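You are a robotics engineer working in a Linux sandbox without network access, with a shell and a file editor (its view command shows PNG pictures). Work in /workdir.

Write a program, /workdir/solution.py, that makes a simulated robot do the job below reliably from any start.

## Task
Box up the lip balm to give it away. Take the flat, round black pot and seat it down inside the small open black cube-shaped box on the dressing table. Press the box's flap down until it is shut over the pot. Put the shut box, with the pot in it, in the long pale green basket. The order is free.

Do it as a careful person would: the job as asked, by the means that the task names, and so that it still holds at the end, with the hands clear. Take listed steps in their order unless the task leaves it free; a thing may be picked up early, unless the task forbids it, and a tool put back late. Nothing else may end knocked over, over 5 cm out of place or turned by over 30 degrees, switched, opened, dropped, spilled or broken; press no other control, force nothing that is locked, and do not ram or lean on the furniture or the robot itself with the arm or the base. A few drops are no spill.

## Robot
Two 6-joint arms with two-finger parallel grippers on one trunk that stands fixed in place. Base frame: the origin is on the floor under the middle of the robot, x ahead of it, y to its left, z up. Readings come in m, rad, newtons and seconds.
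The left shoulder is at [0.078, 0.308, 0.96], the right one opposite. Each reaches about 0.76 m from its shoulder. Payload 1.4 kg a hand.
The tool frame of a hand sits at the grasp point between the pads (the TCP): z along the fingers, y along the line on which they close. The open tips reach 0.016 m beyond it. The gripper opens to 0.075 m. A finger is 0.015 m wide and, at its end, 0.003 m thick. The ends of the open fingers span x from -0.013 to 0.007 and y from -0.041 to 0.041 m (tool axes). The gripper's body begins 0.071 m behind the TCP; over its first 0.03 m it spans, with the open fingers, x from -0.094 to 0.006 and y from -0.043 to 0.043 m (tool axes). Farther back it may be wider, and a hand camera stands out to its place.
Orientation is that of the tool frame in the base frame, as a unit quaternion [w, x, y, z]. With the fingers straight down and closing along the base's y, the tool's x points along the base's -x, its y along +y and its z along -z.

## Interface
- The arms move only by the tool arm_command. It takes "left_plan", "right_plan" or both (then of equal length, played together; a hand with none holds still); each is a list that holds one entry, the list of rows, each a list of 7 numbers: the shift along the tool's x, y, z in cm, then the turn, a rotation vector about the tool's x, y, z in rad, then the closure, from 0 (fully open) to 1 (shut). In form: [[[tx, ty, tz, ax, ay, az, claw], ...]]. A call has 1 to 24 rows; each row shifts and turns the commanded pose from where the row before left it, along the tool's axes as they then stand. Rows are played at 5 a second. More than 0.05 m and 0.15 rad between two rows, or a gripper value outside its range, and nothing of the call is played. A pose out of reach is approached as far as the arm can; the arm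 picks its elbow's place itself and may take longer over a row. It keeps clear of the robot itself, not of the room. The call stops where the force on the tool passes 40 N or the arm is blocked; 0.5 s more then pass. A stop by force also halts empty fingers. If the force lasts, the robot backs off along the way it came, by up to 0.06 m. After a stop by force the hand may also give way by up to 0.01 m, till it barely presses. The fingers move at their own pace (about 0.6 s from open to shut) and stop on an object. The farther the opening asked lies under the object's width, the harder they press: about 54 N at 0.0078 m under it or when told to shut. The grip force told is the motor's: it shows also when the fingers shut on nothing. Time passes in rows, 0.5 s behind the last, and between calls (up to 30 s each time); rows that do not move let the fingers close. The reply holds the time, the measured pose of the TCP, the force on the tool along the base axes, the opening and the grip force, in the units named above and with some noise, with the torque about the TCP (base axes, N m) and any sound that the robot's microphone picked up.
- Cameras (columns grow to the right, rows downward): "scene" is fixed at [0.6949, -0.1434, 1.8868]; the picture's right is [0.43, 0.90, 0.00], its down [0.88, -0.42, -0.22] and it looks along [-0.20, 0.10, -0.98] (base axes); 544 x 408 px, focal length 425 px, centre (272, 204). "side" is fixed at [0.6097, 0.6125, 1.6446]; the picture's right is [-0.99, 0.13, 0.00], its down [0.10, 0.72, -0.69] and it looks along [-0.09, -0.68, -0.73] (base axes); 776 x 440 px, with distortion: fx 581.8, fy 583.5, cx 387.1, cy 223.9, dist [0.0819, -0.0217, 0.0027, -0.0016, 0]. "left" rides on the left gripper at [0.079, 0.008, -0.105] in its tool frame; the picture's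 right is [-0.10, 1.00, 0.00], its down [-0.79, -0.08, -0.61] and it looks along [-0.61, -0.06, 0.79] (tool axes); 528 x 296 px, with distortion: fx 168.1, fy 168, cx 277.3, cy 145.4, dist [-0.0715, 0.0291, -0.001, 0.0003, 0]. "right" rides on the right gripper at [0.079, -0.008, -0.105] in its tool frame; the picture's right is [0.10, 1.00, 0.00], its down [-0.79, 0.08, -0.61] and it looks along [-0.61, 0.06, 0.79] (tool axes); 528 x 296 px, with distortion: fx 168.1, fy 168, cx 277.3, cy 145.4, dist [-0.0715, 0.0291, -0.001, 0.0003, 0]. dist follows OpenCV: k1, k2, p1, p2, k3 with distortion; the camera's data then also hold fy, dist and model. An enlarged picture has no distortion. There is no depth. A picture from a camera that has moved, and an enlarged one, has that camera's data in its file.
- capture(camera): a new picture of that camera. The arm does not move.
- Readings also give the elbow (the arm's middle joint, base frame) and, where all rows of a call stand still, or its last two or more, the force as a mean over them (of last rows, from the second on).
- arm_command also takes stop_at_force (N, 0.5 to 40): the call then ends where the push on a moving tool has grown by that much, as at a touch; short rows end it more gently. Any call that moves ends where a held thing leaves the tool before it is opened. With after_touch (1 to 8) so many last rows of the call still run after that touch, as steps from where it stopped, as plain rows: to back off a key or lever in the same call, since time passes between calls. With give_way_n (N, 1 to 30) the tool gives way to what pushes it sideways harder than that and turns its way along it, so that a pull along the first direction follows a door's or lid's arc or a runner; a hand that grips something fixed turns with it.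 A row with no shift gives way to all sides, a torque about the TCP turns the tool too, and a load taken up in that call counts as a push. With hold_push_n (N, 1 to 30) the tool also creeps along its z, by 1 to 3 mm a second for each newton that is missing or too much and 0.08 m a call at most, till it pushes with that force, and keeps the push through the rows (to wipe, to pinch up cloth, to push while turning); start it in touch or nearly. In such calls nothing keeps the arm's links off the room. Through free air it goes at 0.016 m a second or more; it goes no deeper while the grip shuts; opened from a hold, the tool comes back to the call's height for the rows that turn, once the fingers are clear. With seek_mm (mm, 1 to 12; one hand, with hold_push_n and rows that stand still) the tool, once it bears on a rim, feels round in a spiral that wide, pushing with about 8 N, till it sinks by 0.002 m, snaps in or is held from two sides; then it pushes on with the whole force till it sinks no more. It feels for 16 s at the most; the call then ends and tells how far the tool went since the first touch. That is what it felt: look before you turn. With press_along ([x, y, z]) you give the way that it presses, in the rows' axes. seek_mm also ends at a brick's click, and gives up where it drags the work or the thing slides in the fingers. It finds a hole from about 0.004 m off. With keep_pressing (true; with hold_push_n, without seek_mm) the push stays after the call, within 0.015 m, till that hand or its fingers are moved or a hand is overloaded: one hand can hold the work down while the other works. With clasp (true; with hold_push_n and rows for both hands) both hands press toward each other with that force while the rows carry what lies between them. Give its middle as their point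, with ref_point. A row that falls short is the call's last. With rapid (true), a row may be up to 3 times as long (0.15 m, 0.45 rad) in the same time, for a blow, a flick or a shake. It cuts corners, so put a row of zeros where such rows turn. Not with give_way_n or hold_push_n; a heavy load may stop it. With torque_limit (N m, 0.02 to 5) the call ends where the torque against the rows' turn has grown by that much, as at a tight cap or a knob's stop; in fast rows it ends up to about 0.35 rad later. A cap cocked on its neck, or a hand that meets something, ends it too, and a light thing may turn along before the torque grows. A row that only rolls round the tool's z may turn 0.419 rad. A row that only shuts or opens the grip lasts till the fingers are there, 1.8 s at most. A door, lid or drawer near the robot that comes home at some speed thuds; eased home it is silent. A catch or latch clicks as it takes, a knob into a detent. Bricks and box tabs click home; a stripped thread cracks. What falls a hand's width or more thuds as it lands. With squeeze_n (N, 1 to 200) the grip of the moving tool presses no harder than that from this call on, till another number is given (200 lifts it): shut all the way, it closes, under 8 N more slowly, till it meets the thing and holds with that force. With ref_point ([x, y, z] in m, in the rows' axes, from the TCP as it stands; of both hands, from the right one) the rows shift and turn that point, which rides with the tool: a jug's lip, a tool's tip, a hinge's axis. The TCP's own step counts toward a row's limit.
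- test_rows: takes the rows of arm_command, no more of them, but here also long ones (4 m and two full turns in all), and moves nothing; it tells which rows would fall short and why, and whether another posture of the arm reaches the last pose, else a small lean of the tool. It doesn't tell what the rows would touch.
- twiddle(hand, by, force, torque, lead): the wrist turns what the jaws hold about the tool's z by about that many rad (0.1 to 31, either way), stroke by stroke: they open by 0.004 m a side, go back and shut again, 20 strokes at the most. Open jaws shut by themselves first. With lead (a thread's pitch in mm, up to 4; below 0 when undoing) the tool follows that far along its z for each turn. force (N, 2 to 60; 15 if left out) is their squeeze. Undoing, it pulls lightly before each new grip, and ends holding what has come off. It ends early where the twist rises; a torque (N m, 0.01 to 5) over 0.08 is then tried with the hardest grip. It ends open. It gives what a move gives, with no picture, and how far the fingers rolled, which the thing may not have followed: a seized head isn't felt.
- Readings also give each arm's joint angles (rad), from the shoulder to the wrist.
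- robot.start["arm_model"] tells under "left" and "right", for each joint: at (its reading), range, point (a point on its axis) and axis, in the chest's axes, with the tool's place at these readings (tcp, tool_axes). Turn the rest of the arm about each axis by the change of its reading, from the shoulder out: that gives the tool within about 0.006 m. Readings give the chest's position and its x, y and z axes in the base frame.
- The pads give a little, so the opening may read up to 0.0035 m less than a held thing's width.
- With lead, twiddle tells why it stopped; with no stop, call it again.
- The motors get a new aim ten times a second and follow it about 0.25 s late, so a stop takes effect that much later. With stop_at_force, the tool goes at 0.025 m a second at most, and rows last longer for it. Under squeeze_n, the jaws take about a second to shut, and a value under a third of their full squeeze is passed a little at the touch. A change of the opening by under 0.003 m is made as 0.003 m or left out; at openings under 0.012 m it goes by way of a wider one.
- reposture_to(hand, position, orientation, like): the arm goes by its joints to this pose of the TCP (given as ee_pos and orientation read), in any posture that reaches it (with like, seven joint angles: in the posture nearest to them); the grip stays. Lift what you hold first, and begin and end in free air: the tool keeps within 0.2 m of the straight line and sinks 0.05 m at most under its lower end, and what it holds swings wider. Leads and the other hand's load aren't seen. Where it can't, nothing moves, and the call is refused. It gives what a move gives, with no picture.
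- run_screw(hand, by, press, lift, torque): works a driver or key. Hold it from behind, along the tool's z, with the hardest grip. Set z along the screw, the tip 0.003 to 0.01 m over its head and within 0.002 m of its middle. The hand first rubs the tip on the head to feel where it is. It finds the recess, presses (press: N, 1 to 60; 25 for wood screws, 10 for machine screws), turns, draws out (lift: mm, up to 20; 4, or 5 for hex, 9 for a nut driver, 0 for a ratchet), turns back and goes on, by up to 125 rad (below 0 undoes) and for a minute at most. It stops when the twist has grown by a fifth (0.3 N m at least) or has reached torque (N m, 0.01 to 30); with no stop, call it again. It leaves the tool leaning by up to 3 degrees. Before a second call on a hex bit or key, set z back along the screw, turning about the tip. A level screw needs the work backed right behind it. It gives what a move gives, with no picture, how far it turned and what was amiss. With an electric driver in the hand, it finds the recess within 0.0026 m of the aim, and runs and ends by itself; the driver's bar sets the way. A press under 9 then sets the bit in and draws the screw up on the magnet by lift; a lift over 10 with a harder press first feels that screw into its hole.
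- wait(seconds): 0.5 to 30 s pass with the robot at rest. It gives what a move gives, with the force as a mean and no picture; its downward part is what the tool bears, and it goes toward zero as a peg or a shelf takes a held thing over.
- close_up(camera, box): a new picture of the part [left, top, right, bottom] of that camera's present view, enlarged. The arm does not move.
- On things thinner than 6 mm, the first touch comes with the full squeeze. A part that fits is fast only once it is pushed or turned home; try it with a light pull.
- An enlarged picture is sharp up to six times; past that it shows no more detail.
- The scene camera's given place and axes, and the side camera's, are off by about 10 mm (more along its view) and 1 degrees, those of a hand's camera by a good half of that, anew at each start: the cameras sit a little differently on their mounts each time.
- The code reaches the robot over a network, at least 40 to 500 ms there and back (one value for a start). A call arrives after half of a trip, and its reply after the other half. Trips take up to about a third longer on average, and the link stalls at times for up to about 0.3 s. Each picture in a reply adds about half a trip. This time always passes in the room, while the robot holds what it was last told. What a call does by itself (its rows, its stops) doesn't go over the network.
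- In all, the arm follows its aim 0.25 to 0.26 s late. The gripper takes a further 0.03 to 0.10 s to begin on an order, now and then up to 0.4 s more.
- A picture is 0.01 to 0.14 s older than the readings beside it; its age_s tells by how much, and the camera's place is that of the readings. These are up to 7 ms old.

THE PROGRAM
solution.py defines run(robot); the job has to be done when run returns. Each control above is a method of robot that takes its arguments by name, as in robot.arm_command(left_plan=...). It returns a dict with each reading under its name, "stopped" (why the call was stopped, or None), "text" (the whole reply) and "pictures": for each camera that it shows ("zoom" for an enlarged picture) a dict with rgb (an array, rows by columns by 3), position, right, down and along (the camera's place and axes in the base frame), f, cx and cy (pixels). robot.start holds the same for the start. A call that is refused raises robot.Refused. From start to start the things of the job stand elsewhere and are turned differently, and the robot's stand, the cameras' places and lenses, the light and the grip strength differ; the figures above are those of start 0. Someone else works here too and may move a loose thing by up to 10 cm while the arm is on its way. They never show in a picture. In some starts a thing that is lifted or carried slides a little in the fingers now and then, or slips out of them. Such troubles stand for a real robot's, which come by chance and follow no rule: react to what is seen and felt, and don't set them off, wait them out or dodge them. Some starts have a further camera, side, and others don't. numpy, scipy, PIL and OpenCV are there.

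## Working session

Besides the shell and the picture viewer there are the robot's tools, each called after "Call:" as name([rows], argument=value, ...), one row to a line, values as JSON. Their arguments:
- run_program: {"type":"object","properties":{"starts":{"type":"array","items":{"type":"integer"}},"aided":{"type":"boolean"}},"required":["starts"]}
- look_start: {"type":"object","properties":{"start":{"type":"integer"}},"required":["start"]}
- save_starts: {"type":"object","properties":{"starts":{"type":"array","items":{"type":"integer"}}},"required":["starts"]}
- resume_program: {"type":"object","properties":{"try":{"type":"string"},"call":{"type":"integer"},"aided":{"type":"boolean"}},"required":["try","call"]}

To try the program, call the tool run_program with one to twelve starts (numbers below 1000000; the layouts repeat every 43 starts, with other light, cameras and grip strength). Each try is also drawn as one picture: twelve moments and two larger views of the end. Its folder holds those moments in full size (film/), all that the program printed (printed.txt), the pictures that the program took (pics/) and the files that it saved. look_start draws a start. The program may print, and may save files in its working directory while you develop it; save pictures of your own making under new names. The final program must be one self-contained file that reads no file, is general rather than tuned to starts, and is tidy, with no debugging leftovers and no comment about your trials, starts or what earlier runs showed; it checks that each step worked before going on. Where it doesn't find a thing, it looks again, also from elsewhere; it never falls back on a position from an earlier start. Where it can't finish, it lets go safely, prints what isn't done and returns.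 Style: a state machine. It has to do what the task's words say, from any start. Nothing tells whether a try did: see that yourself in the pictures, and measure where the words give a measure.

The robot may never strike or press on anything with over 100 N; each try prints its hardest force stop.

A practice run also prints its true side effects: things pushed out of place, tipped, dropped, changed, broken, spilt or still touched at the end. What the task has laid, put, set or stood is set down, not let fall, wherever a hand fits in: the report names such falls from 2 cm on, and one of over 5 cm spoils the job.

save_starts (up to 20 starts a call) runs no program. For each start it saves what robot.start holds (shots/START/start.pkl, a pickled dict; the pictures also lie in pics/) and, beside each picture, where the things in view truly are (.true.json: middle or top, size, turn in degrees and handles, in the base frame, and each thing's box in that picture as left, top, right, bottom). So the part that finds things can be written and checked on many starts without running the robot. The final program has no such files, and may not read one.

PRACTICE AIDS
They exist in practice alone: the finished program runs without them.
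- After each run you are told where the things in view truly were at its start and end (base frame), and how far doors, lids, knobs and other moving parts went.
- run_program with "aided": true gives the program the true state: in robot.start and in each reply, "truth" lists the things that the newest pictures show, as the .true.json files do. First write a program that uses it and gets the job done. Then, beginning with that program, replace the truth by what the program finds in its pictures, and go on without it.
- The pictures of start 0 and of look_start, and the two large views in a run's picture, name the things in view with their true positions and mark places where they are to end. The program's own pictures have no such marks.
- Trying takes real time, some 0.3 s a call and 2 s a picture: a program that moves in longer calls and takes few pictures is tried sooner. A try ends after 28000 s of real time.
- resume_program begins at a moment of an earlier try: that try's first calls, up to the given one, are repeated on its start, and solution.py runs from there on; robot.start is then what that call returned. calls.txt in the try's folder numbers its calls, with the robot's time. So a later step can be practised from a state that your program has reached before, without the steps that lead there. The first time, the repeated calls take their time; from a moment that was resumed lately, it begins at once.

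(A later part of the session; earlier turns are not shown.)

```bash
cd /workdir && cat src/10_geom.py src/20_vision.py
```

```text
"""Box up the lip balm: pot into the box, flap shut, box into the green basket.

The scene camera gives a map of the table. Each hand camera ties its arm to that
map at the thing to be handled. A planner picks the hand, the grip and the way,
and a state machine (class Job) runs the steps and checks each one.
Poses are 4 x 4 matrices; lengths are in metres and angles in radians.
"""
from collections import namedtuple
from contextlib import suppress
from functools import partial
from itertools import compress

import cv2
import numpy as np
from scipy.ndimage import map_coordinates
from scipy.spatial.transform import Rotation

TABLE = 0.75
POT_RADIUS, POT_HEIGHT = 0.0185, 0.027
BOX_HALF, BOX_HEIGHT, FLAP_LENGTH = 0.0216, 0.0416, 0.0435
POT_WIDTH, BOX_WIDTH, WALL_WIDTH = 2 * POT_RADIUS, 2 * BOX_HALF, 0.001
FLAP_OPEN = np.radians(105)
BASKET_HEIGHT, BASKET_FLOOR = 0.056, 0.002
GREEN_HALF, WHITE_HALF = np.array([0.1275, 0.0415]), np.array([0.128, 0.088])
FULL_OPENING = 0.075


class Trouble(Exception):
    """A step did not work out; the job is surveyed anew."""


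class Unseen(Trouble):
    """A picture does not show the thing sought."""


class Slipped(Trouble):
    """The load has left the fingers."""


# ------------------------------------------------------------------ geometry

def turn(axis, angle):
    """Rotation matrices about axis 0, 1 or 2, for any array of angles."""
    angle = np.asarray(angle, float)
    i, j = (axis + 1) % 3, (axis + 2) % 3
    R = np.zeros(angle.shape + (3, 3))
    R[..., axis, axis] = 1
    R[..., i, i] = R[..., j, j] = np.cos(angle)
    R[..., j, i], R[..., i, j] = np.sin(angle), -np.sin(angle)
    return R


def frame(R, p):
    p = np.asarray(p, float)
    T = np.zeros(np.broadcast_shapes(R.shape[:-2], p.shape[:-1]) + (4, 4))
    T[..., :3, :3], T[..., :3, 3], T[..., 3, 3] = R, p, 1
    return T


def upright(x, y, z, yaw):
    return frame(turn(2, yaw), np.stack(np.broadcast_arrays(x, y, z), -1))


def moved(T, shift):
    return frame(T[..., :3, :3], T[..., :3, 3] + shift)


def raised(T, height):
    return moved(T, [0, 0, height])


def inverse(T):
    R = np.swapaxes(T[..., :3, :3], -1, -2)
    return frame(R, -(R @ T[..., :3, 3:])[..., 0])


def carry(T, points):
    """Points (n x 3) of the frame T, seen from outside it."""
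    return points @ np.swapaxes(T[..., :3, :3], -1, -2) + T[..., None, :3, 3]


def from_step(step):
    return frame(Rotation.from_rotvec(step[3:6]).as_matrix(), step[:3])


def to_step(T):
    return np.r_[T[:3, 3], Rotation.from_matrix(T[:3, :3]).as_rotvec()]


def yaw_of(T):
    return np.arctan2(T[..., 1, 0], T[..., 0, 0])


def wrap(angle, period=2 * np.pi):
    return (angle + period / 2) % period - period / 2


def tool_axes(heading, pitch):
    """Fingers leaning from straight down toward `heading`, closing level."""
    return turn(2, heading) @ turn(1, -np.asarray(pitch)) @ np.diag([-1.0, 1, -1])


def straight(start, end, step=0.01):
    """Poses along the straight line after `start`, up to `end`."""
    change = to_step(inverse(start) @ end)
    count = int(max(np.linalg.norm(change[:3]) / step, np.linalg.norm(change[3:]) / 0.07)) + 1
    return np.array([start @ from_step(change * (i + 1) / count) for i in range(count)])


def grid(*axes):
    return [a.ravel() for a in np.meshgrid(*axes, indexing="ij")]


def corners(x, y, z):
    return np.stack(grid(x, y, z), 1).astype(float)


def slopes(function, x, step=1e-5):
    """A function's value at x and its Jacobian there."""
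    value = function(x)
    return value, np.stack([(function(x + d) - value) / step for d in np.eye(len(x)) * step], 1)


# -------------------------------------------------------------------- shapes
# A shape is a list of convex parts. Glossy faces look pale when seen at a glancing angle,
# so flat parts have a normal and round ones an axis. The box's hinge lies on its +x side.

Part = namedtuple("Part", "points normal axis", defaults=[None, None])
UP = np.array([0, 0, 1.0])
HINGE = np.array([0.0211, 0, BOX_HEIGHT])
# Sections of a finger: z, front x, back x, inner and outer y beyond half the opening.
FINGER = np.array([[16, 6.6, -4, 0.1, 2.8], [13, 6.8, -8.5, 0, 3.3], [-11, 6.8, -27.2, 0.4, 7.5],
                   [-38, 7.1, -54.1, 2.7, 18.5], [-62, 7.1, -94, 2.7, 28]]) / 1000
FINGERTIP = np.array([0.0068, 0, 0.016])


def flap_axes(angle):
    """From the hinge along the flap, and out of its outer face."""
    return (np.array([-np.cos(angle), 0, np.sin(angle)]),
            np.array([np.sin(angle), 0, np.cos(angle)]))


def box_shape(angle):
    sides = [-BOX_HALF, BOX_HALF]
    wall = corners([BOX_HALF], sides, [0, BOX_HEIGHT - 0.0005])
    parts = [Part(wall @ R.T, R[:, 0]) for R in turn(2, np.arange(4) * np.pi / 2)]
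    parts.append(Part(corners(sides, sides, [BOX_HEIGHT - 0.0005])))
    along, out = flap_axes(angle)
    flap = HINGE + corners([-0.001, FLAP_LENGTH], sides, [-0.0004, 0.0004]) @ np.array(
        [along, [0, 1, 0], out])
    return parts + [Part(flap, out), Part(flap, -out)]


def pot_shape(_=None):
    rim = turn(2, np.arange(40) * np.pi / 20)[:, :, 0]
    rings = [(0.0018, 0), (0.0006, 0.0012), (0, 0.017), (0, POT_HEIGHT - 0.0012), (0.001, POT_HEIGHT)]
    rings = [rim * (POT_RADIUS - less) + z * UP for less, z in rings]
    return [Part(np.vstack(rings), axis=UP), Part(np.vstack(rings[-2:]))]


def basket_shape(_=None):
    bend = turn(2, np.radians([0, 30, 60, 90]))[:, :2, 0] * 0.012
    rings = [(0.009, 0), (0, BASKET_HEIGHT - 0.004), (0.001, BASKET_HEIGHT)]
    return [Part(np.array([[*(sign * (GREEN_HALF - less - 0.012 + step)), z] for less, z in rings
                           for sign in corners([-1, 1], [-1, 1], [0])[:, :2] for step in bend]))]


def finger_sections(opening, side):
    return np.array([corners([front, back], [side * (opening / 2 + inner), side * (opening / 2 + outer)], [z])
                     for z, front, back, inner, outer in FINGER])


def finger_shape(opening, roots=False):
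    spans = [(0, 3), (2, 4), (3, 5)][:3 if roots else 2]
    return [Part(np.vstack(finger_sections(opening, side)[a:b])) for side in (-1, 1) for a, b in spans]


def gripper_shape(opening):
    body = Part(corners([-0.094, 0.004], [-0.05, 0.05], [-0.09, -0.056]))
    return finger_shape(opening, roots=True) + [body]


def placed(T, shape):
    return [Part(carry(T, part.points)) for part in shape]


# -------------------------------------------------------------------- vision

Fit = namedtuple("Fit", "pose angle doubt hits share")
NO_FIT = Fit(None, 0, None, 0, 0)
DARK_FACING = 0.45


def camera_pose(picture):
    axes = np.array([picture["right"], picture["down"], picture["along"]]).T
    return frame(Rotation.from_matrix(axes).as_matrix(), picture["position"])


def painted(size, polygons):
    mask = np.zeros(size, "u1")
    for polygon in polygons:
        cv2.fillConvexPoly(mask, np.round(polygon * 8).astype("i4"), 1, shift=3)
    return mask


class View:
    """A picture without distortion, in which the things sought are dark."""

    def __init__(self, picture, pose):
        self.rgb, self.pose = picture["rgb"], pose
        self.f, self.centre = picture["f"], np.array([picture["cx"], picture["cy"]]) - 0.5
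        self.tone = cv2.GaussianBlur(self.rgb.astype("f").mean(2), (0, 0), 0.6)
        self.light = np.percentile(self.tone, 75)
        self.covered = np.zeros(self.tone.shape, "u1")

    def project(self, points):
        local = (points - self.pose[:3, 3]) @ self.pose[:3, :3]
        return self.centre + self.f * local[..., :2] / np.maximum(local[..., 2:], 0.01)

    def on_level(self, pixels, z):
        """Where the rays through these pixels meet the level z."""
        flat = (np.asarray(pixels, float) - self.centre) / self.f
        rays = flat @ self.pose[:3, :2].T + self.pose[:3, 2]
        return self.pose[:3, 3] + rays * (z - self.pose[2, 3]) / rays[..., 2:]

    def sample(self, image, pixels, outside=np.nan):
        pixels = pixels.astype("f")
        return cv2.remap(image, pixels[..., 0], pixels[..., 1], cv2.INTER_LINEAR, borderValue=outside)

    def hull(self, points):
        """The outline of convex points: their order, its corners and outward normals."""
        pixels = self.project(points)
        order = cv2.convexHull(pixels.astype("f"), returnPoints=False)[:, 0]
        sides = pixels[np.roll(order, -1)] - pixels[order]
        return order, pixels[order], sides[:, ::-1] * [1, -1] / (np.hypot(*sides.T)[:, None] + 1e-9)

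    def cover(self, parts, margin):
        """Leave out of account where these parts lie in the picture."""
        mask = painted(self.tone.shape, [self.hull(part.points)[1] for part in parts])
        self.covered |= cv2.dilate(mask, np.ones((2 * margin + 1,) * 2, "u1"))

    def darkness(self):
        return np.clip((0.5 - self.tone / self.light) / 0.2, 0, 1).astype("f")

    def shades(self, points):
        """How light the picture is at those of the points that show; the table is about 1."""
        pixels = self.project(points)[None]
        return self.sample(self.tone, pixels, 0)[self.sample(self.covered, pixels, 1) == 0] / self.light


def facing(part, eye):
    """How squarely a part faces an eye: 1 for full on, 0 for edge on."""
    sight = eye - part.points.mean(0)
    sight = sight / np.linalg.norm(sight)
    if part.axis is not None:
        return np.linalg.norm(np.cross(part.axis, sight))
    return 1 if part.normal is None else part.normal @ sight


def outline(view, shape, pose):
    """Points on the shape's free outline, as weights of its corners; their normals; and how many of
    them should show. A glancing part may look dark or pale, so its inner or its outer edge shows."""
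    eye = carry(inverse(pose), view.pose[None, :3, 3])[0]
    points = carry(pose, np.vstack([part.points for part in shape]))
    firsts = np.cumsum([0] + [len(part.points) for part in shape])
    seen = [(first, facing(part, eye) > DARK_FACING, *view.hull(points[first:last]))
            for part, first, last in zip(shape, firsts, firsts[1:]) if facing(part, eye) > 0.1]
    weights, normals, due = [], [], 0
    for first, sure, order, hull, out in seen:
        lengths = np.hypot(*(np.roll(hull, -1, 0) - hull).T)
        ends = np.cumsum(lengths)
        run = np.arange(2, ends[-1], max(3, ends[-1] / 150))
        side = np.searchsorted(ends, run)
        left = ((ends[side] - run) / lengths[side])[:, None]
        own = np.eye(len(points))[first + order]
        weight = left * own[side] + (1 - left) * np.roll(own, -1, 0)[side]
        beyond = view.project(weight @ points) + 3.5 * out[side]
        free = view.sample(view.covered, beyond[None], 1)[0] == 0
        for other, dark, _, other_hull, other_out in seen:
            if other != first:
                clear = ((beyond[:, None] - other_hull) * other_out).sum(2).max(1) > 2.5
                free, sure = (free & clear, sure) if dark else (free, sure & clear)
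        weights.append(weight[free])
        normals.append(out[side][free])
        due += (free.sum() + (free & sure).sum()) / 2
    return np.vstack(weights), np.vstack(normals), due


def find_edges(view, pixels, normals, reach):
    """How far along each normal the picture turns from dark to light, and whether it does."""
    steps = np.arange(-reach - 5, reach + 5.01, 0.5)
    rays = pixels[:, None] + normals[:, None] * steps[:, None]
    sideways = (normals[:, ::-1] * [1, -1])[:, None]
    profile = sum(view.sample(view.tone, rays + k * sideways) for k in (-1, 0, 1)) / 3
    i = np.arange(10, len(steps) - 10)
    rise = np.nan_to_num((profile[:, i + 2] - profile[:, i - 2]) / (profile[:, i - 5] + 25), nan=-1)
    best = i[(rise * np.exp(-0.5 * (steps[i] / reach) ** 2)).argmax(1)]
    window = np.nan_to_num(np.take_along_axis(profile, best[:, None] + np.arange(-9, 10), 1))
    dark, light = window[:, :3].mean(1), window[:, -3:].mean(1)
    lit = (window[:, 3:-3] - dark[:, None]) / np.maximum(light - dark, 1)[:, None]
    fine = 3 - (lit.sum(1) - (lit[:, 0] + lit[:, -1]) / 2) / 2
    return steps[best] + fine + 0.25, (light > 1.4 * dark + 8) & (abs(fine) < 1) & (window.min(1) > 0)


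def match(view, shape, pose, spread, scales=(1,)):
    """Slide the shape over the picture to where it is dark inside and light around."""
    dark = np.where(view.covered, 0.5, view.darkness()).astype("f")
    eye, best = view.pose[:3, 3], (-np.inf, pose)
    sure = [facing(part, carry(inverse(pose), eye[None])[0]) > DARK_FACING for part in shape]
    for scale in scales:
        trial = moved(pose, (pose[:3, 3] - eye) * (scale - 1))
        hulls = [np.clip(view.hull(part.points)[1], -500, 1300) for part in placed(trial, shape)]
        low = np.vstack(hulls).min(0).astype(int) - 10
        size = np.vstack(hulls).max(0).astype(int) + 11 - low
        whole = painted(size[::-1], [hull - low for hull in hulls])
        inside = painted(size[::-1], [hull - low for hull in compress(hulls, sure)])
        around = cv2.dilate(whole, np.ones((15, 15), "u1")) - whole
        pattern = inside / max(inside.sum(), 1) - around / around.sum()
        pixel = max((trial[:3, 3] - eye) @ view.pose[:3, 2], 0.03) / view.f
        reach = int(3 * spread / pixel)
        window = cv2.warpAffine(dark, np.c_[np.eye(2), reach - low], (size + 2 * reach).tolist(), borderValue=0.5)
        scores = cv2.matchTemplate(window, pattern.astype("f"), cv2.TM_CCORR)
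        shifts = (np.indices(scores.shape)[::-1].transpose(1, 2, 0) - reach) * pixel
        scores = scores - 0.03 * (shifts ** 2).sum(2) / spread ** 2
        peak = np.unravel_index(scores.argmax(), scores.shape)
        if scores[peak] > best[0]:
            best = scores[peak], moved(trial, view.pose[:3, :2] @ shifts[peak])
    return best


def fit(view, shape_at, pose, angle, spread):
    """Lay a shape's outline on the picture's edges. `spread` tells how freely the pose
    (shift and turn in its own axes) and the shape's one free measure may change."""
    spread, x = np.array(spread, float), np.zeros(7)
    shape = shape_at(angle)
    rest = np.vstack([part.points for part in shape])

    def pixels_at(x):
        points = rest if x[6] == 0 else np.vstack([part.points for part in shape_at(angle + x[6])])
        return view.project(carry(pose @ from_step(x), weights @ points))

    for reach in (10, 5, 2.5, 2.5):
        weights, normals, due = outline(view, shape_at(angle + x[6]), pose @ from_step(x))
        if len(weights) < 12:
            return NO_FIT
        start = pixels_at(x)
        offsets, clear = find_edges(view, start, normals, reach)
        for scale in (reach, reach / 2, reach / 4, reach / 5):
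            miss, J = slopes(lambda x: ((pixels_at(x) - start) * normals).sum(1) - offsets, x)
            trust = clear / (1 + (miss / scale) ** 2) ** 2
            certainty = J.T * trust @ J + np.diag(spread ** -2)
            x = x - np.linalg.solve(certainty, J.T @ (trust * miss) + x / spread ** 2)
    hits = int((clear & (abs(miss) < 0.9)).sum())
    return Fit(pose @ from_step(x), angle + x[6], np.linalg.inv(certainty)[:6, :6], hits, hits / due)


def close_up(robot, camera, pose, point, span):
    """A view about `span` high around a point, by a camera at `pose`."""
    lens = robot.start["pictures"][camera]
    size = np.array(lens["rgb"].shape[1::-1])
    local = carry(inverse(pose), np.array([point]))[0]
    local[2] = max(local[2], 0.03)
    half = size / 2 * np.clip(span * lens["f"] / local[2] / size[1], 1 / 6, 0.98)
    middle = np.clip([lens["cx"], lens["cy"]] + lens["f"] * local[:2] / local[2], half, size - half)
    box = [int(v) for v in np.r_[middle - half, middle + half]]
    return View(robot.close_up(camera=camera, box=box)["pictures"]["zoom"], pose)
```

```bash
cd /workdir && cat src/30_arm.py src/40_survey.py src/45_table.py
```

```text
# ----------------------------------------------------------------------- arm

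UPPER_ARM, FOREARM, FOREARM_BEND = 0.264, np.hypot(0.245, 0.06), np.arctan2(0.06, 0.245)
WRIST_TO_TCP = np.array([0.044, 0, 0.1663])
JOINT_LOW = np.array([-2.58, -1.535, 0.035, -1.535, 0.035, -2.059])
JOINT_HIGH = np.array([3.01, 2.059, 3.054, 1.535, 3.106, 2.059])
ROW_UNITS = np.array([100, 100, 100, 1, 1, 1])
ROW_GRAIN = np.array([100, 100, 100, 1000, 1000, 1000])
# How far each joint trails its command, going down and going up.
JOINT_LAG = np.array([[-4, -14, -12, -8, -5, -5], [4, 14, 6, 8, 5, 5]]) / 1000
SHOULDER = np.eye(6)[1]
HOP = np.array([0.042, 0.042, 0.042, 0.02, 0.015, 0.01, 0.005, 0, 0, 0])
PARKED = np.array([-0.8, 0.1, 1.72, 1.32, np.pi / 2, 0])


class Arm:
    """One arm with its gripper and camera, moved in the map's frame.

    `error` holds six joint offsets and a shift that turn the readings into the
    true pose on the map; a Kalman filter learns them from what the camera sees."""

    def __init__(self, robot, name):
        self.robot, self.name = robot, name
        self.side = 1 if name == "left" else -1
        self.base = np.array(robot.start["chest position"]) + [0.06, 0.3 * self.side, 0]
        self.read(robot.start)
        self.aim = self.forward(self.q)
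        self.lead, self.hopping = np.zeros(6), False
        self.closure, self.clicked = 0.0, False
        self.mount = inverse(self.aim) @ camera_pose(robot.start["pictures"][name])
        self.calibrated = False
        self.forget()

    def forget(self):
        self.error, self.seen_at = np.zeros(9), None
        self.doubt = np.diag([0.015, 0.02, 0.02, 0.03, 0.03, 0.03, 0.022, 0.022, 0.004]) ** 2

    def read(self, reply):
        self.opening = reply[self.name + "_grip_width"]
        self.q = np.array(reply[self.name + "_joint angles"])[[0, 1, 3, 4, 5, 6]]
        axes = Rotation.from_quat(np.roll(reply[self.name + "_orientation"], -1)).as_matrix()
        self.sharpen(frame(axes, reply[self.name + "_ee_pos"]))

    def sharpen(self, pose):
        """Refine the joint angles with a reading of the tool's pose, which is steadier."""
        weight = np.array([10, 10, 10, 1, 1, 1])
        miss, J = slopes(lambda q: to_step(inverse(pose) @ self.forward(q)) * weight, self.q)
        self.q = self.q - np.linalg.solve(J.T @ J + np.eye(6), J.T @ miss)

    def forward(self, q):
        q = np.moveaxis(q, -1, 0)
        R = turn(2, -self.side * q[0])
        p = self.base + R @ [0.02, 0, 0]
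        for angle, link in ((q[1], [0, 0, UPPER_ARM]), (q[2] - np.pi / 2, [0.245, 0, 0.06]),
                            (q[3] - np.pi / 2, [0, 0, -0.074])):
            R = R @ turn(1, angle)
            p = p + R @ link
        R = R @ turn(0, self.side * (q[4] - np.pi / 2)) @ turn(2, self.side * q[5]) @ tool_axes(0, 0)
        return frame(R, p + R @ WRIST_TO_TCP)

    def backward(self, T):
        """Joint angles for poses, and the room (m) left to the arm's limits; below 0 is out of reach."""
        R = T[..., :3, :3]
        wrist = T[..., :3, 3] - R @ WRIST_TO_TCP - self.base
        swing = np.arctan2(wrist[..., 1], wrist[..., 0])
        M = turn(2, -swing) @ R @ tool_axes(0, 0)
        tilt = np.arctan2(M[..., 0, 2], M[..., 2, 2])
        out = np.hypot(wrist[..., 0], wrist[..., 1]) - 0.02 + 0.074 * np.sin(tilt)
        up = wrist[..., 2] + 0.074 * np.cos(tilt)
        span = np.hypot(out, up)
        bend = np.arccos(np.clip((span ** 2 - UPPER_ARM ** 2 - FOREARM ** 2) / (2 * UPPER_ARM * FOREARM), -1, 1))
        shoulder = np.arctan2(out, up) - np.arctan2(FOREARM * np.sin(bend), UPPER_ARM + FOREARM * np.cos(bend))
        elbow = bend + FOREARM_BEND
        q = np.stack([-self.side * swing, shoulder, elbow, tilt + np.pi - shoulder - elbow,
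                      np.pi / 2 - self.side * np.arcsin(np.clip(M[..., 1, 2], -1, 1)),
                      self.side * np.arctan2(M[..., 1, 0], M[..., 1, 1])], -1)
        slack = np.minimum(q - JOINT_LOW, JOINT_HIGH - q).min(-1)
        return q, np.minimum(UPPER_ARM + FOREARM - 0.003 - span, 0.2 * (slack - 0.05))

    def pose_at(self, q, error=None):
        error = self.error if error is None else error
        return moved(self.forward(q + error[:6]), error[6:])

    def joints_for(self, T):
        q, room = self.backward(moved(T, -self.error[6:]))
        return q - self.error[:6], room

    def bearing(self, places):
        return np.arctan2(places[..., 1] - self.base[1], places[..., 0] - self.base[0])

    def above(self, T, height):
        """A higher pose, leaning a little more so that it stays within reach."""
        swing = turn(2, self.bearing(T[..., :3, 3]))
        lean = swing @ turn(1, -1.1 * height) @ np.swapaxes(swing, -1, -2)
        return frame(lean @ T[..., :3, :3], T[..., :3, 3] + [0, 0, height])

    @property
    def pose(self):
        return self.pose_at(self.q)

    def command(self, aims, **options):
        """Send tool poses, as the arm itself reckons them, row by row."""
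        for first in range(0, len(aims), 24):
            rows = []
            for aim in aims[first:first + 24]:
                row = np.round(to_step(inverse(self.aim) @ aim) * ROW_UNITS * ROW_GRAIN) / ROW_GRAIN
                rows.append([*row.tolist(), self.closure])
                self.aim = self.aim @ from_step(row / ROW_UNITS)
            reply = self.robot.arm_command(**{self.name + "_plan": [rows]}, **options)
            self.read(reply)
            self.clicked |= "click" in reply["text"]
            if reply["stopped"]:
                self.aim, self.lead, self.hopping = self.forward(self.q), np.zeros(6), False
                kind = Slipped if "left the tool" in reply["stopped"] else Trouble
                raise kind(f"the {self.name} arm was stopped: {reply['stopped']}")

    def run_joints(self, goals, **options):
        """Go through joint angles, leading each moving joint by what it trails."""
        rows, last = [], self.q
        for goal in goals:
            change = goal - last
            self.lead = np.where(abs(change) < 3e-4, self.lead, np.where(change > 0, JOINT_LAG[1], JOINT_LAG[0]))
            travel = np.linalg.norm(self.forward(goal)[:3, 3] - self.forward(last)[:3, 3])
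            count = int(max(abs(change).sum() / 0.16, travel / 0.03)) + 1
            rows += [last + change * (i + 1) / count + self.lead for i in range(count)]
            last = goal
        aims, previous = [], self.aim
        for aim in self.forward(np.array(rows)):
            step = to_step(inverse(previous) @ aim)
            too_long = np.linalg.norm(step[:3]) > 0.048 or np.linalg.norm(step[3:]) > 0.145
            aims += list(straight(previous, aim, 0.03)) if too_long else [aim]
            previous = aim
        self.command(aims + [previous] * 2, **options)
        self.lead, self.hopping = rows[-1] - self.q, False

    def follow(self, poses):
        goals, room = self.joints_for(poses)
        if room.min() < -0.003:
            raise Trouble(f"a pose is out of the {self.name} arm's reach")
        self.run_joints(goals)

    def descend(self, goal):
        """Get over the goal early, then come straight down onto it."""
        height = self.pose[2, 3] - goal[2, 3]
        self.follow(np.array([self.above(goal, h) for h in np.linspace(0.8 * height, 0, int(abs(height) / 0.007) + 2)]))

    def rise(self, height):
        """Go straight up, or as nearly so as the reach allows."""
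        start = self.pose
        goals, room = self.joints_for(np.array([self.above(start, h) for h in np.arange(0.01, height + 0.005, 0.01)]))
        self.run_joints(goals if room.min() > -0.003 else [self.q - SHOULDER * height / 0.55])

    def steer(self, point, target):
        """The change of shoulder and wrist that brings a point of the tool onto a target."""
        now, J = slopes(lambda q: carry(self.pose_at(q), point[None])[0], self.q)
        change = np.zeros(6)
        change[[1, 3, 4]] = np.linalg.solve(J[:, [1, 3, 4]], target - now)
        return change

    def aim_joints(self, aims):
        self.command(list(self.forward(np.array(aims))))
        self.lead = aims[-1] - self.q

    def settle(self, point, target, within, tries, short=0):
        """Bring a point of the tool to where `short` more of the shoulder takes it onto a target.
        Small steps stick, so the hand hops and lands anew, aiming off by part of its last miss.
        Returns whether it stood right already."""
        for count in range(tries):
            miss = self.steer(point, target) - SHOULDER * short
            if 0.2 * abs(miss[3:5]).max() < within and abs(miss[1]) < 0.0045:
                return count == 0
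            aim = self.q + (self.lead + 0.65 * miss if self.hopping else SHOULDER * JOINT_LAG[1] + miss)
            self.aim_joints([aim - SHOULDER * up for up in HOP])
            self.hopping = True
        return False

    def dip(self, angle):
        """Lower the hand by the shoulder alone, which keeps the wrist as it is."""
        self.aim_joints([self.q + self.lead + SHOULDER * angle * part for part in (0.35, 0.7, 1, 1, 1)])

    def grip(self, opening, squeeze=200):
        """Set the fingers and wait till they stand still."""
        self.closure = float(np.clip(1 - opening / FULL_OPENING, 0, 1))
        for _ in range(5):
            before = self.opening
            self.command([self.aim] * 6, squeeze_n=squeeze)
            if min(abs(self.opening - before), abs(self.opening - opening)) < 0.001:
                break

    def view(self, point, span):
        """A close-up of a point, both in the tool's frame."""
        view = close_up(self.robot, self.name, self.mount, point, span)
        view.cover(gripper_shape(self.opening + 0.001), 3)
        return view

    def view_map(self, point, span):
        """A close-up of a point, both in the map's frame."""
        view = self.view(carry(inverse(self.pose), np.array([point]))[0], span)
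        view.pose = self.pose @ self.mount
        return view

    def calibrate(self):
        """Find how the camera really sits, from the open fingers against a light ground."""
        view = close_up(self.robot, self.name, self.mount, [-0.008, 0, -0.003], 0.1)
        shape = finger_shape(self.opening)
        guesses = [match(view, shape, np.eye(4), 0.02, [scale])[1] for scale in (0.88, 0.94, 1, 1.06, 1.12)]
        view.cover([Part(np.vstack(finger_sections(self.opening, side)[3:])) for side in (-1, 1)], 3)
        from_camera = placed(inverse(self.mount), shape)
        found = max((fit(view, lambda _: from_camera, pose @ self.mount, 0, [0.02] * 3 + [0.007] * 3 + [1e-6])
                     for pose in guesses), key=lambda found: found.hits)
        if found.share > 0.55:
            self.mount = self.mount @ inverse(found.pose) @ self.mount
            self.calibrated = True

    def learn(self, found, pose, spread):
        """Square a thing's pose in the tool's frame with its pose on the map, known to
        `spread`. Returns its bettered pose, or None if the two cannot be squared."""
        if self.seen_at is not None:
            change = abs(self.q - self.seen_at)
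            self.doubt += np.diag(np.r_[0.002 + 0.03 * change, [0.0005 + 0.008 * change[:3].sum()] * 3]) ** 2
        self.seen_at = self.q
        miss, J = slopes(lambda e: to_step(inverse(pose) @ self.pose_at(self.q, e) @ found.pose), self.error)
        mapped = np.diag(spread) ** 2
        gain = np.linalg.inv(J @ self.doubt @ J.T + found.doubt + np.diag([0.0002] * 3 + [0.008] * 3) ** 2 + mapped)
        if miss @ gain @ miss > 50:
            return None
        self.error = self.error - self.doubt @ J.T @ gain @ miss
        self.doubt = self.doubt - self.doubt @ J.T @ gain @ J @ self.doubt
        return pose @ from_step(mapped @ gain @ miss)


# -------------------------------------------------------------------- survey

CELL, MAP_LOW, MAP_HIGH = 0.004, np.array([0.3, -0.7]), np.array([1.0, 0.6])
CELLS = np.stack(np.meshgrid(*map(np.arange, MAP_LOW, MAP_HIGH, [CELL] * 2), indexing="ij"), -1)


def from_above(view, image, z):
    """A picture laid out on the map's cells at the level z."""
    return view.sample(image, view.project(np.dstack([CELLS, np.full(CELLS.shape[:2], z)])), 0)


def patches(mask):
    """The outlines of a mask's patches, the largest first."""
    found = cv2.findContours(mask.astype("u1"), cv2.RETR_EXTERNAL, cv2.CHAIN_APPROX_NONE)[0]
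    return sorted((outline[:, 0] for outline in found), key=cv2.contourArea, reverse=True)


def distances(mask):
    """Each cell's distance from a mask, below 0 inside it."""
    outside, inside = (cv2.distanceTransform(m.astype("u1"), cv2.DIST_L2, 5) for m in (mask == 0, mask != 0))
    return np.where(mask, 0.5 - inside, np.minimum(outside, 200) - 0.5) * CELL


def look_up(field, points):
    """A field over the map's cells, read at any points."""
    cells = np.moveaxis((points[..., :2] - MAP_LOW) / CELL, -1, 0)
    return map_coordinates(field, cells, order=1, mode="nearest")


def roughness(view):
    """How fast the brightness changes, against what grain and soft shadows make."""
    level = np.log(cv2.GaussianBlur(view.tone, (0, 0), 0.9) + 8)
    change = np.hypot(*np.gradient(level))
    return change / (0.012 + 2.5 * np.median(change[view.tone > np.percentile(view.tone, 60)]))


def greenness(view, blur):
    """How much greener each pixel is than the light ones mostly are."""
    red, green, blue = np.log(cv2.GaussianBlur(view.rgb.astype("f"), (0, 0), blur) + 8).transpose(2, 0, 1)
    tint = green - 0.65 * red - 0.35 * blue
    return (tint - np.median(tint[view.tone > np.percentile(view.tone, 60)])) * (view.darkness() < 0.5)


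def table_top(view):
    """How far each cell lies beyond the table's front edge, where floor turns to light top."""
    light = from_above(view, ((greenness(view, 1.2) > -0.07) & (view.darkness() == 0)).astype("f"), TABLE)
    ys = np.linspace(-0.4, 0.4, 100)
    xs, leans = grid(np.arange(0.35, 0.8, 0.002), np.linspace(-0.08, 0.08, 17))
    lines = np.stack(np.broadcast_arrays(xs[:, None] + leans[:, None] * ys, ys), -1)
    steps = sum(look_up(light, lines + [d, 0]) - look_up(light, lines - [d, 0]) for d in (0.003, 0.01, 0.025))
    best = steps.mean(1).argmax()
    return CELLS @ [1, -leans[best]] - xs[best]


def find_rectangle(field, half, bands):
    """Where a rectangle fits a field best. Each band (from, to, weight) runs along its sides."""
    offsets = np.stack(np.meshgrid(*[np.arange(-45, 46) * CELL] * 2, indexing="ij"), -1)
    best = -np.inf, None
    for yaw in np.radians(np.arange(0, 180, 2)):
        beyond = (abs(offsets @ turn(2, yaw)[:2, :2]) - half).max(-1)
        masks = [((beyond > low) & (beyond < high), weight) for low, high, weight in bands]
        scores = cv2.filter2D(field, -1, sum(mask * weight / mask.sum() for mask, weight in masks))
        if scores.max() > best[0]:
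            best = scores.max(), upright(*CELLS.reshape(-1, 2)[scores.argmax()], TABLE, yaw)
    return best


def find_green_basket(view, top):
    tint = np.clip(from_above(view, greenness(view, 1.2), TABLE + 0.04), -0.02, 0.06) * top
    return find_rectangle(tint, GREEN_HALF, [(-1, 0, 1), (0, 0.02, -1)])


def find_white_basket(view, top):
    slots = np.clip(from_above(view, roughness(view), TABLE + 0.03), 0, 4) * top
    return find_rectangle(slots, WHITE_HALF, [(-0.018, 0.002, 1), (0.006, 0.02, -0.5), (-0.05, -0.022, -0.5)])


def dark_spots(view, top):
    """Places on the table where something small and black stands."""
    dark = from_above(view, view.darkness() * (1 - view.covered), TABLE + 0.025) > 0.25
    for patch in patches(cv2.morphologyEx(dark.astype("u1"), cv2.MORPH_OPEN, np.ones((5, 5)))):
        middle, size, _ = cv2.minAreaRect(patch)
        if 0.018 < min(size) * CELL and max(size) * CELL < 0.11 and top[round(middle[1]), round(middle[0])]:
            yield np.r_[MAP_LOW + CELL * np.array(middle[::-1]), TABLE]


class Thing:
    """A thing on the map. Its frame lies in the middle of its base."""

    angle, span, freedom = 0.0, 0.09, (0.1, 1e-4)
    spread = np.array([0.0015, 0.0015, 0, 0, 0, 0.02])

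    def __init__(self, pose, doubt=0):
        self.pose, self.spread = pose, np.maximum(self.spread, np.array([1, 1, 0, 0, 0, 4]) * doubt)

    @property
    def place(self):
        return self.pose[:3, 3]

    def fit(self, view, pose, angle, spread, tilt=0.05):
        """Find the thing in a view, within about `spread` of a guess."""
        scales = (0.9, 0.95, 1, 1.05, 1.1) if spread > 0.012 else (1,)
        pose = match(view, self.shape_at(angle), pose, spread, scales)[1]
        return fit(view, self.shape_at, pose, angle, [2 * spread] * 3 + [tilt, tilt, *self.freedom])


class Pot(Thing):
    name, height, shape_at, freedom = "pot", POT_HEIGHT, staticmethod(pot_shape), (1e-4, 1e-4)
    spread, squeeze = np.array([0.0015, 0.0015, 0, 0, 0, 10]), 22

    def blocks(self):
        return [block(self.pose, [-POT_RADIUS, -POT_RADIUS, 0], [POT_RADIUS, POT_RADIUS, POT_HEIGHT])]


class Box(Thing):
    name, height, shape_at, freedom = "box", 0.06, staticmethod(box_shape), (0.1, 0.06)
    # The card keeps a dent from a firm grip.
    angle, span, squeeze = FLAP_OPEN, 0.115, 7.5
    # While the hinge's side is in doubt: how well each side fits the picture in which the box was found.
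    votes = None

    def blocks(self):
        return box_blocks(self.pose, self.angle)

    def fit(self, view, pose, angle, spread, tilt=0.05):
        """A flap seen edge on does not show in the outline, so the top must agree too:
        shut, it bears a white label in its middle; open, it is a black hole."""
        found = super().fit(view, pose, angle, spread, tilt)
        if found.hits == 0:
            return found
        top, middle = (view.shades(carry(found.pose, square(half, BOX_HEIGHT))) for half in (0.018, 0.006))
        if len(middle) < 200:
            return found
        label = np.percentile(middle, 97) > max(0.33, 2.2 * np.median(top))
        black = np.percentile(top, 10) < 0.05 and not label
        if black if found.angle < 0.3 else label:
            return NO_FIT
        return found._replace(share=found.share + 0.3 * label)

    @staticmethod
    def filled(view, pose):
        """Whether a view from above shows the pot's lid in the black of the open box."""
        lid = carry(pose, square(0.008, POT_HEIGHT))
        return facing(Part(lid, UP), view.pose[:3, 3]) > 0.8 and np.median(np.r_[0, view.shades(lid)]) > 0.08


class Basket(Thing):
    name, height, shape_at, span = "basket", 0.08, staticmethod(basket_shape), 0.22
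    spread = np.array([0.006, 0.006, 0, 0, 0, 0.04])

    def fit(self, view, pose, angle, spread, tilt=0.05):
        view.tone, view.light = np.clip(120 - 1600 * greenness(view, 1.5), 20, 140).astype("f"), 125
        return super().fit(view, pose, angle, spread, tilt)

    def holds(self, place):
        return beyond_rim(self.pose, GREEN_HALF, place) < 0


def square(half, z):
    return corners(*[np.linspace(-half, half, 17)] * 2, [z])


def block(pose, low, high):
    return inverse(pose), (np.array(high) + low) / 2, (np.array(high) - low) / 2


def box_blocks(pose, angle, hollow=False):
    """The box's flap, and its body or just its side walls, as blocks to keep clear of."""
    along, out = flap_axes(angle)
    flap = frame(np.array([along, [0, -1, 0], out]).T, HINGE)
    spans = [(-0.035, WALL_WIDTH - BOX_HALF), (BOX_HALF - WALL_WIDTH, 0.035)] if hollow else [(-BOX_HALF, BOX_HALF)]
    return [block(pose @ flap, [0, -BOX_HALF, -0.002], [FLAP_LENGTH, BOX_HALF, 0.001])] + [
        block(pose, [-BOX_HALF, low, 0], [BOX_HALF, high, BOX_HEIGHT]) for low, high in spans]


def beyond_rim(pose, half, points):
    """How far points lie outside a basket's rim, seen from above."""
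    local = abs((points[..., :2] - pose[:2, 3]) @ pose[:2, :2]) - half
    return np.maximum(local[..., 0], local[..., 1])


class Table:
    """The table with its baskets and clutter, as the scene camera shows them."""

    def __init__(self, view):
        self.inward = table_top(view)
        score, pose = find_white_basket(view, self.inward > 0)
        self.others = [(pose, WHITE_HALF)] if score > 1 else []
        rough = from_above(view, roughness(view) + 9 * view.darkness(), TABLE + 0.01) > 2.5
        self.rough = rough & (self.inward > 0.02) | (from_above(view, np.ones_like(view.tone), TABLE) < 0.5)
        self.basket = self.clutter = None

    @property
    def baskets(self):
        return self.others + ([(self.basket.pose, GREEN_HALF)] if self.basket else [])

    def mark_clutter(self, things):
        """Whatever else shows on the table, besides the baskets and these things."""
        rough = self.rough
        for pose, half in self.baskets:
            rough = rough & (beyond_rim(pose, half, CELLS) > 0.03)
        for thing in things:
            rough = rough & (np.linalg.norm(CELLS - thing.place[:2], axis=-1) > 0.07)
        self.clutter = distances(cv2.morphologyEx(rough.astype("u1"), cv2.MORPH_OPEN, np.ones((2, 2))))

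    def floor_at(self, place):
        inside = any(beyond_rim(pose, half, place) < 0 for pose, half in self.baskets)
        return TABLE + BASKET_FLOOR * inside

    def free_around(self, places):
        """How much bare table there is around places."""
        rims = [beyond_rim(pose, half, places) for pose, half in self.baskets]
        return np.min([look_up(self.inward, places), look_up(self.clutter, places), *rims], 0)

    def gaps(self, points, blocks):
        """How near sets of points (..., n, 3) come to the table, each basket and each block."""
        height = points[..., 2] - TABLE
        gaps = [np.minimum(np.maximum(height, -0.01 - look_up(self.inward, points)),
                           np.maximum(height - 0.02, look_up(self.clutter, points)))]
        for pose, half in self.baskets:
            out = beyond_rim(pose, half, points)
            wall = 0.011 - 0.005 * np.minimum(height / BASKET_HEIGHT, 1)
            gaps.append(np.maximum(np.maximum(out, -out - wall), height - BASKET_HEIGHT))
        for back, middle, half in blocks:
            local = abs(points @ back[:3, :3].T + back[:3, 3] - middle) - half
            gaps.append(np.maximum(np.maximum(local[..., 0], local[..., 1]), local[..., 2]))
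        return np.stack([gap.min(-1) for gap in gaps], -1)

    def hidden(self, cameras, place):
        """How much of a small thing is behind a basket's wall or out of view, for each of these cameras."""
        points = place + corners([-0.017, 0.017], [-0.017, 0.017], [0.003, 0.018])
        x, y, z = carry(inverse(cameras), points).T
        rays = points[:, None] + (cameras[:, None, None, :3, 3] - points[:, None]) * np.linspace(0, 1, 40)[:, None]
        walled = self.gaps(rays, [])[..., 1:].min(-1, initial=1) < 0.003
        return (walled | ((abs(x) > 1.3 * z) | (abs(y) > 0.82 * z)).T).mean(1)
```

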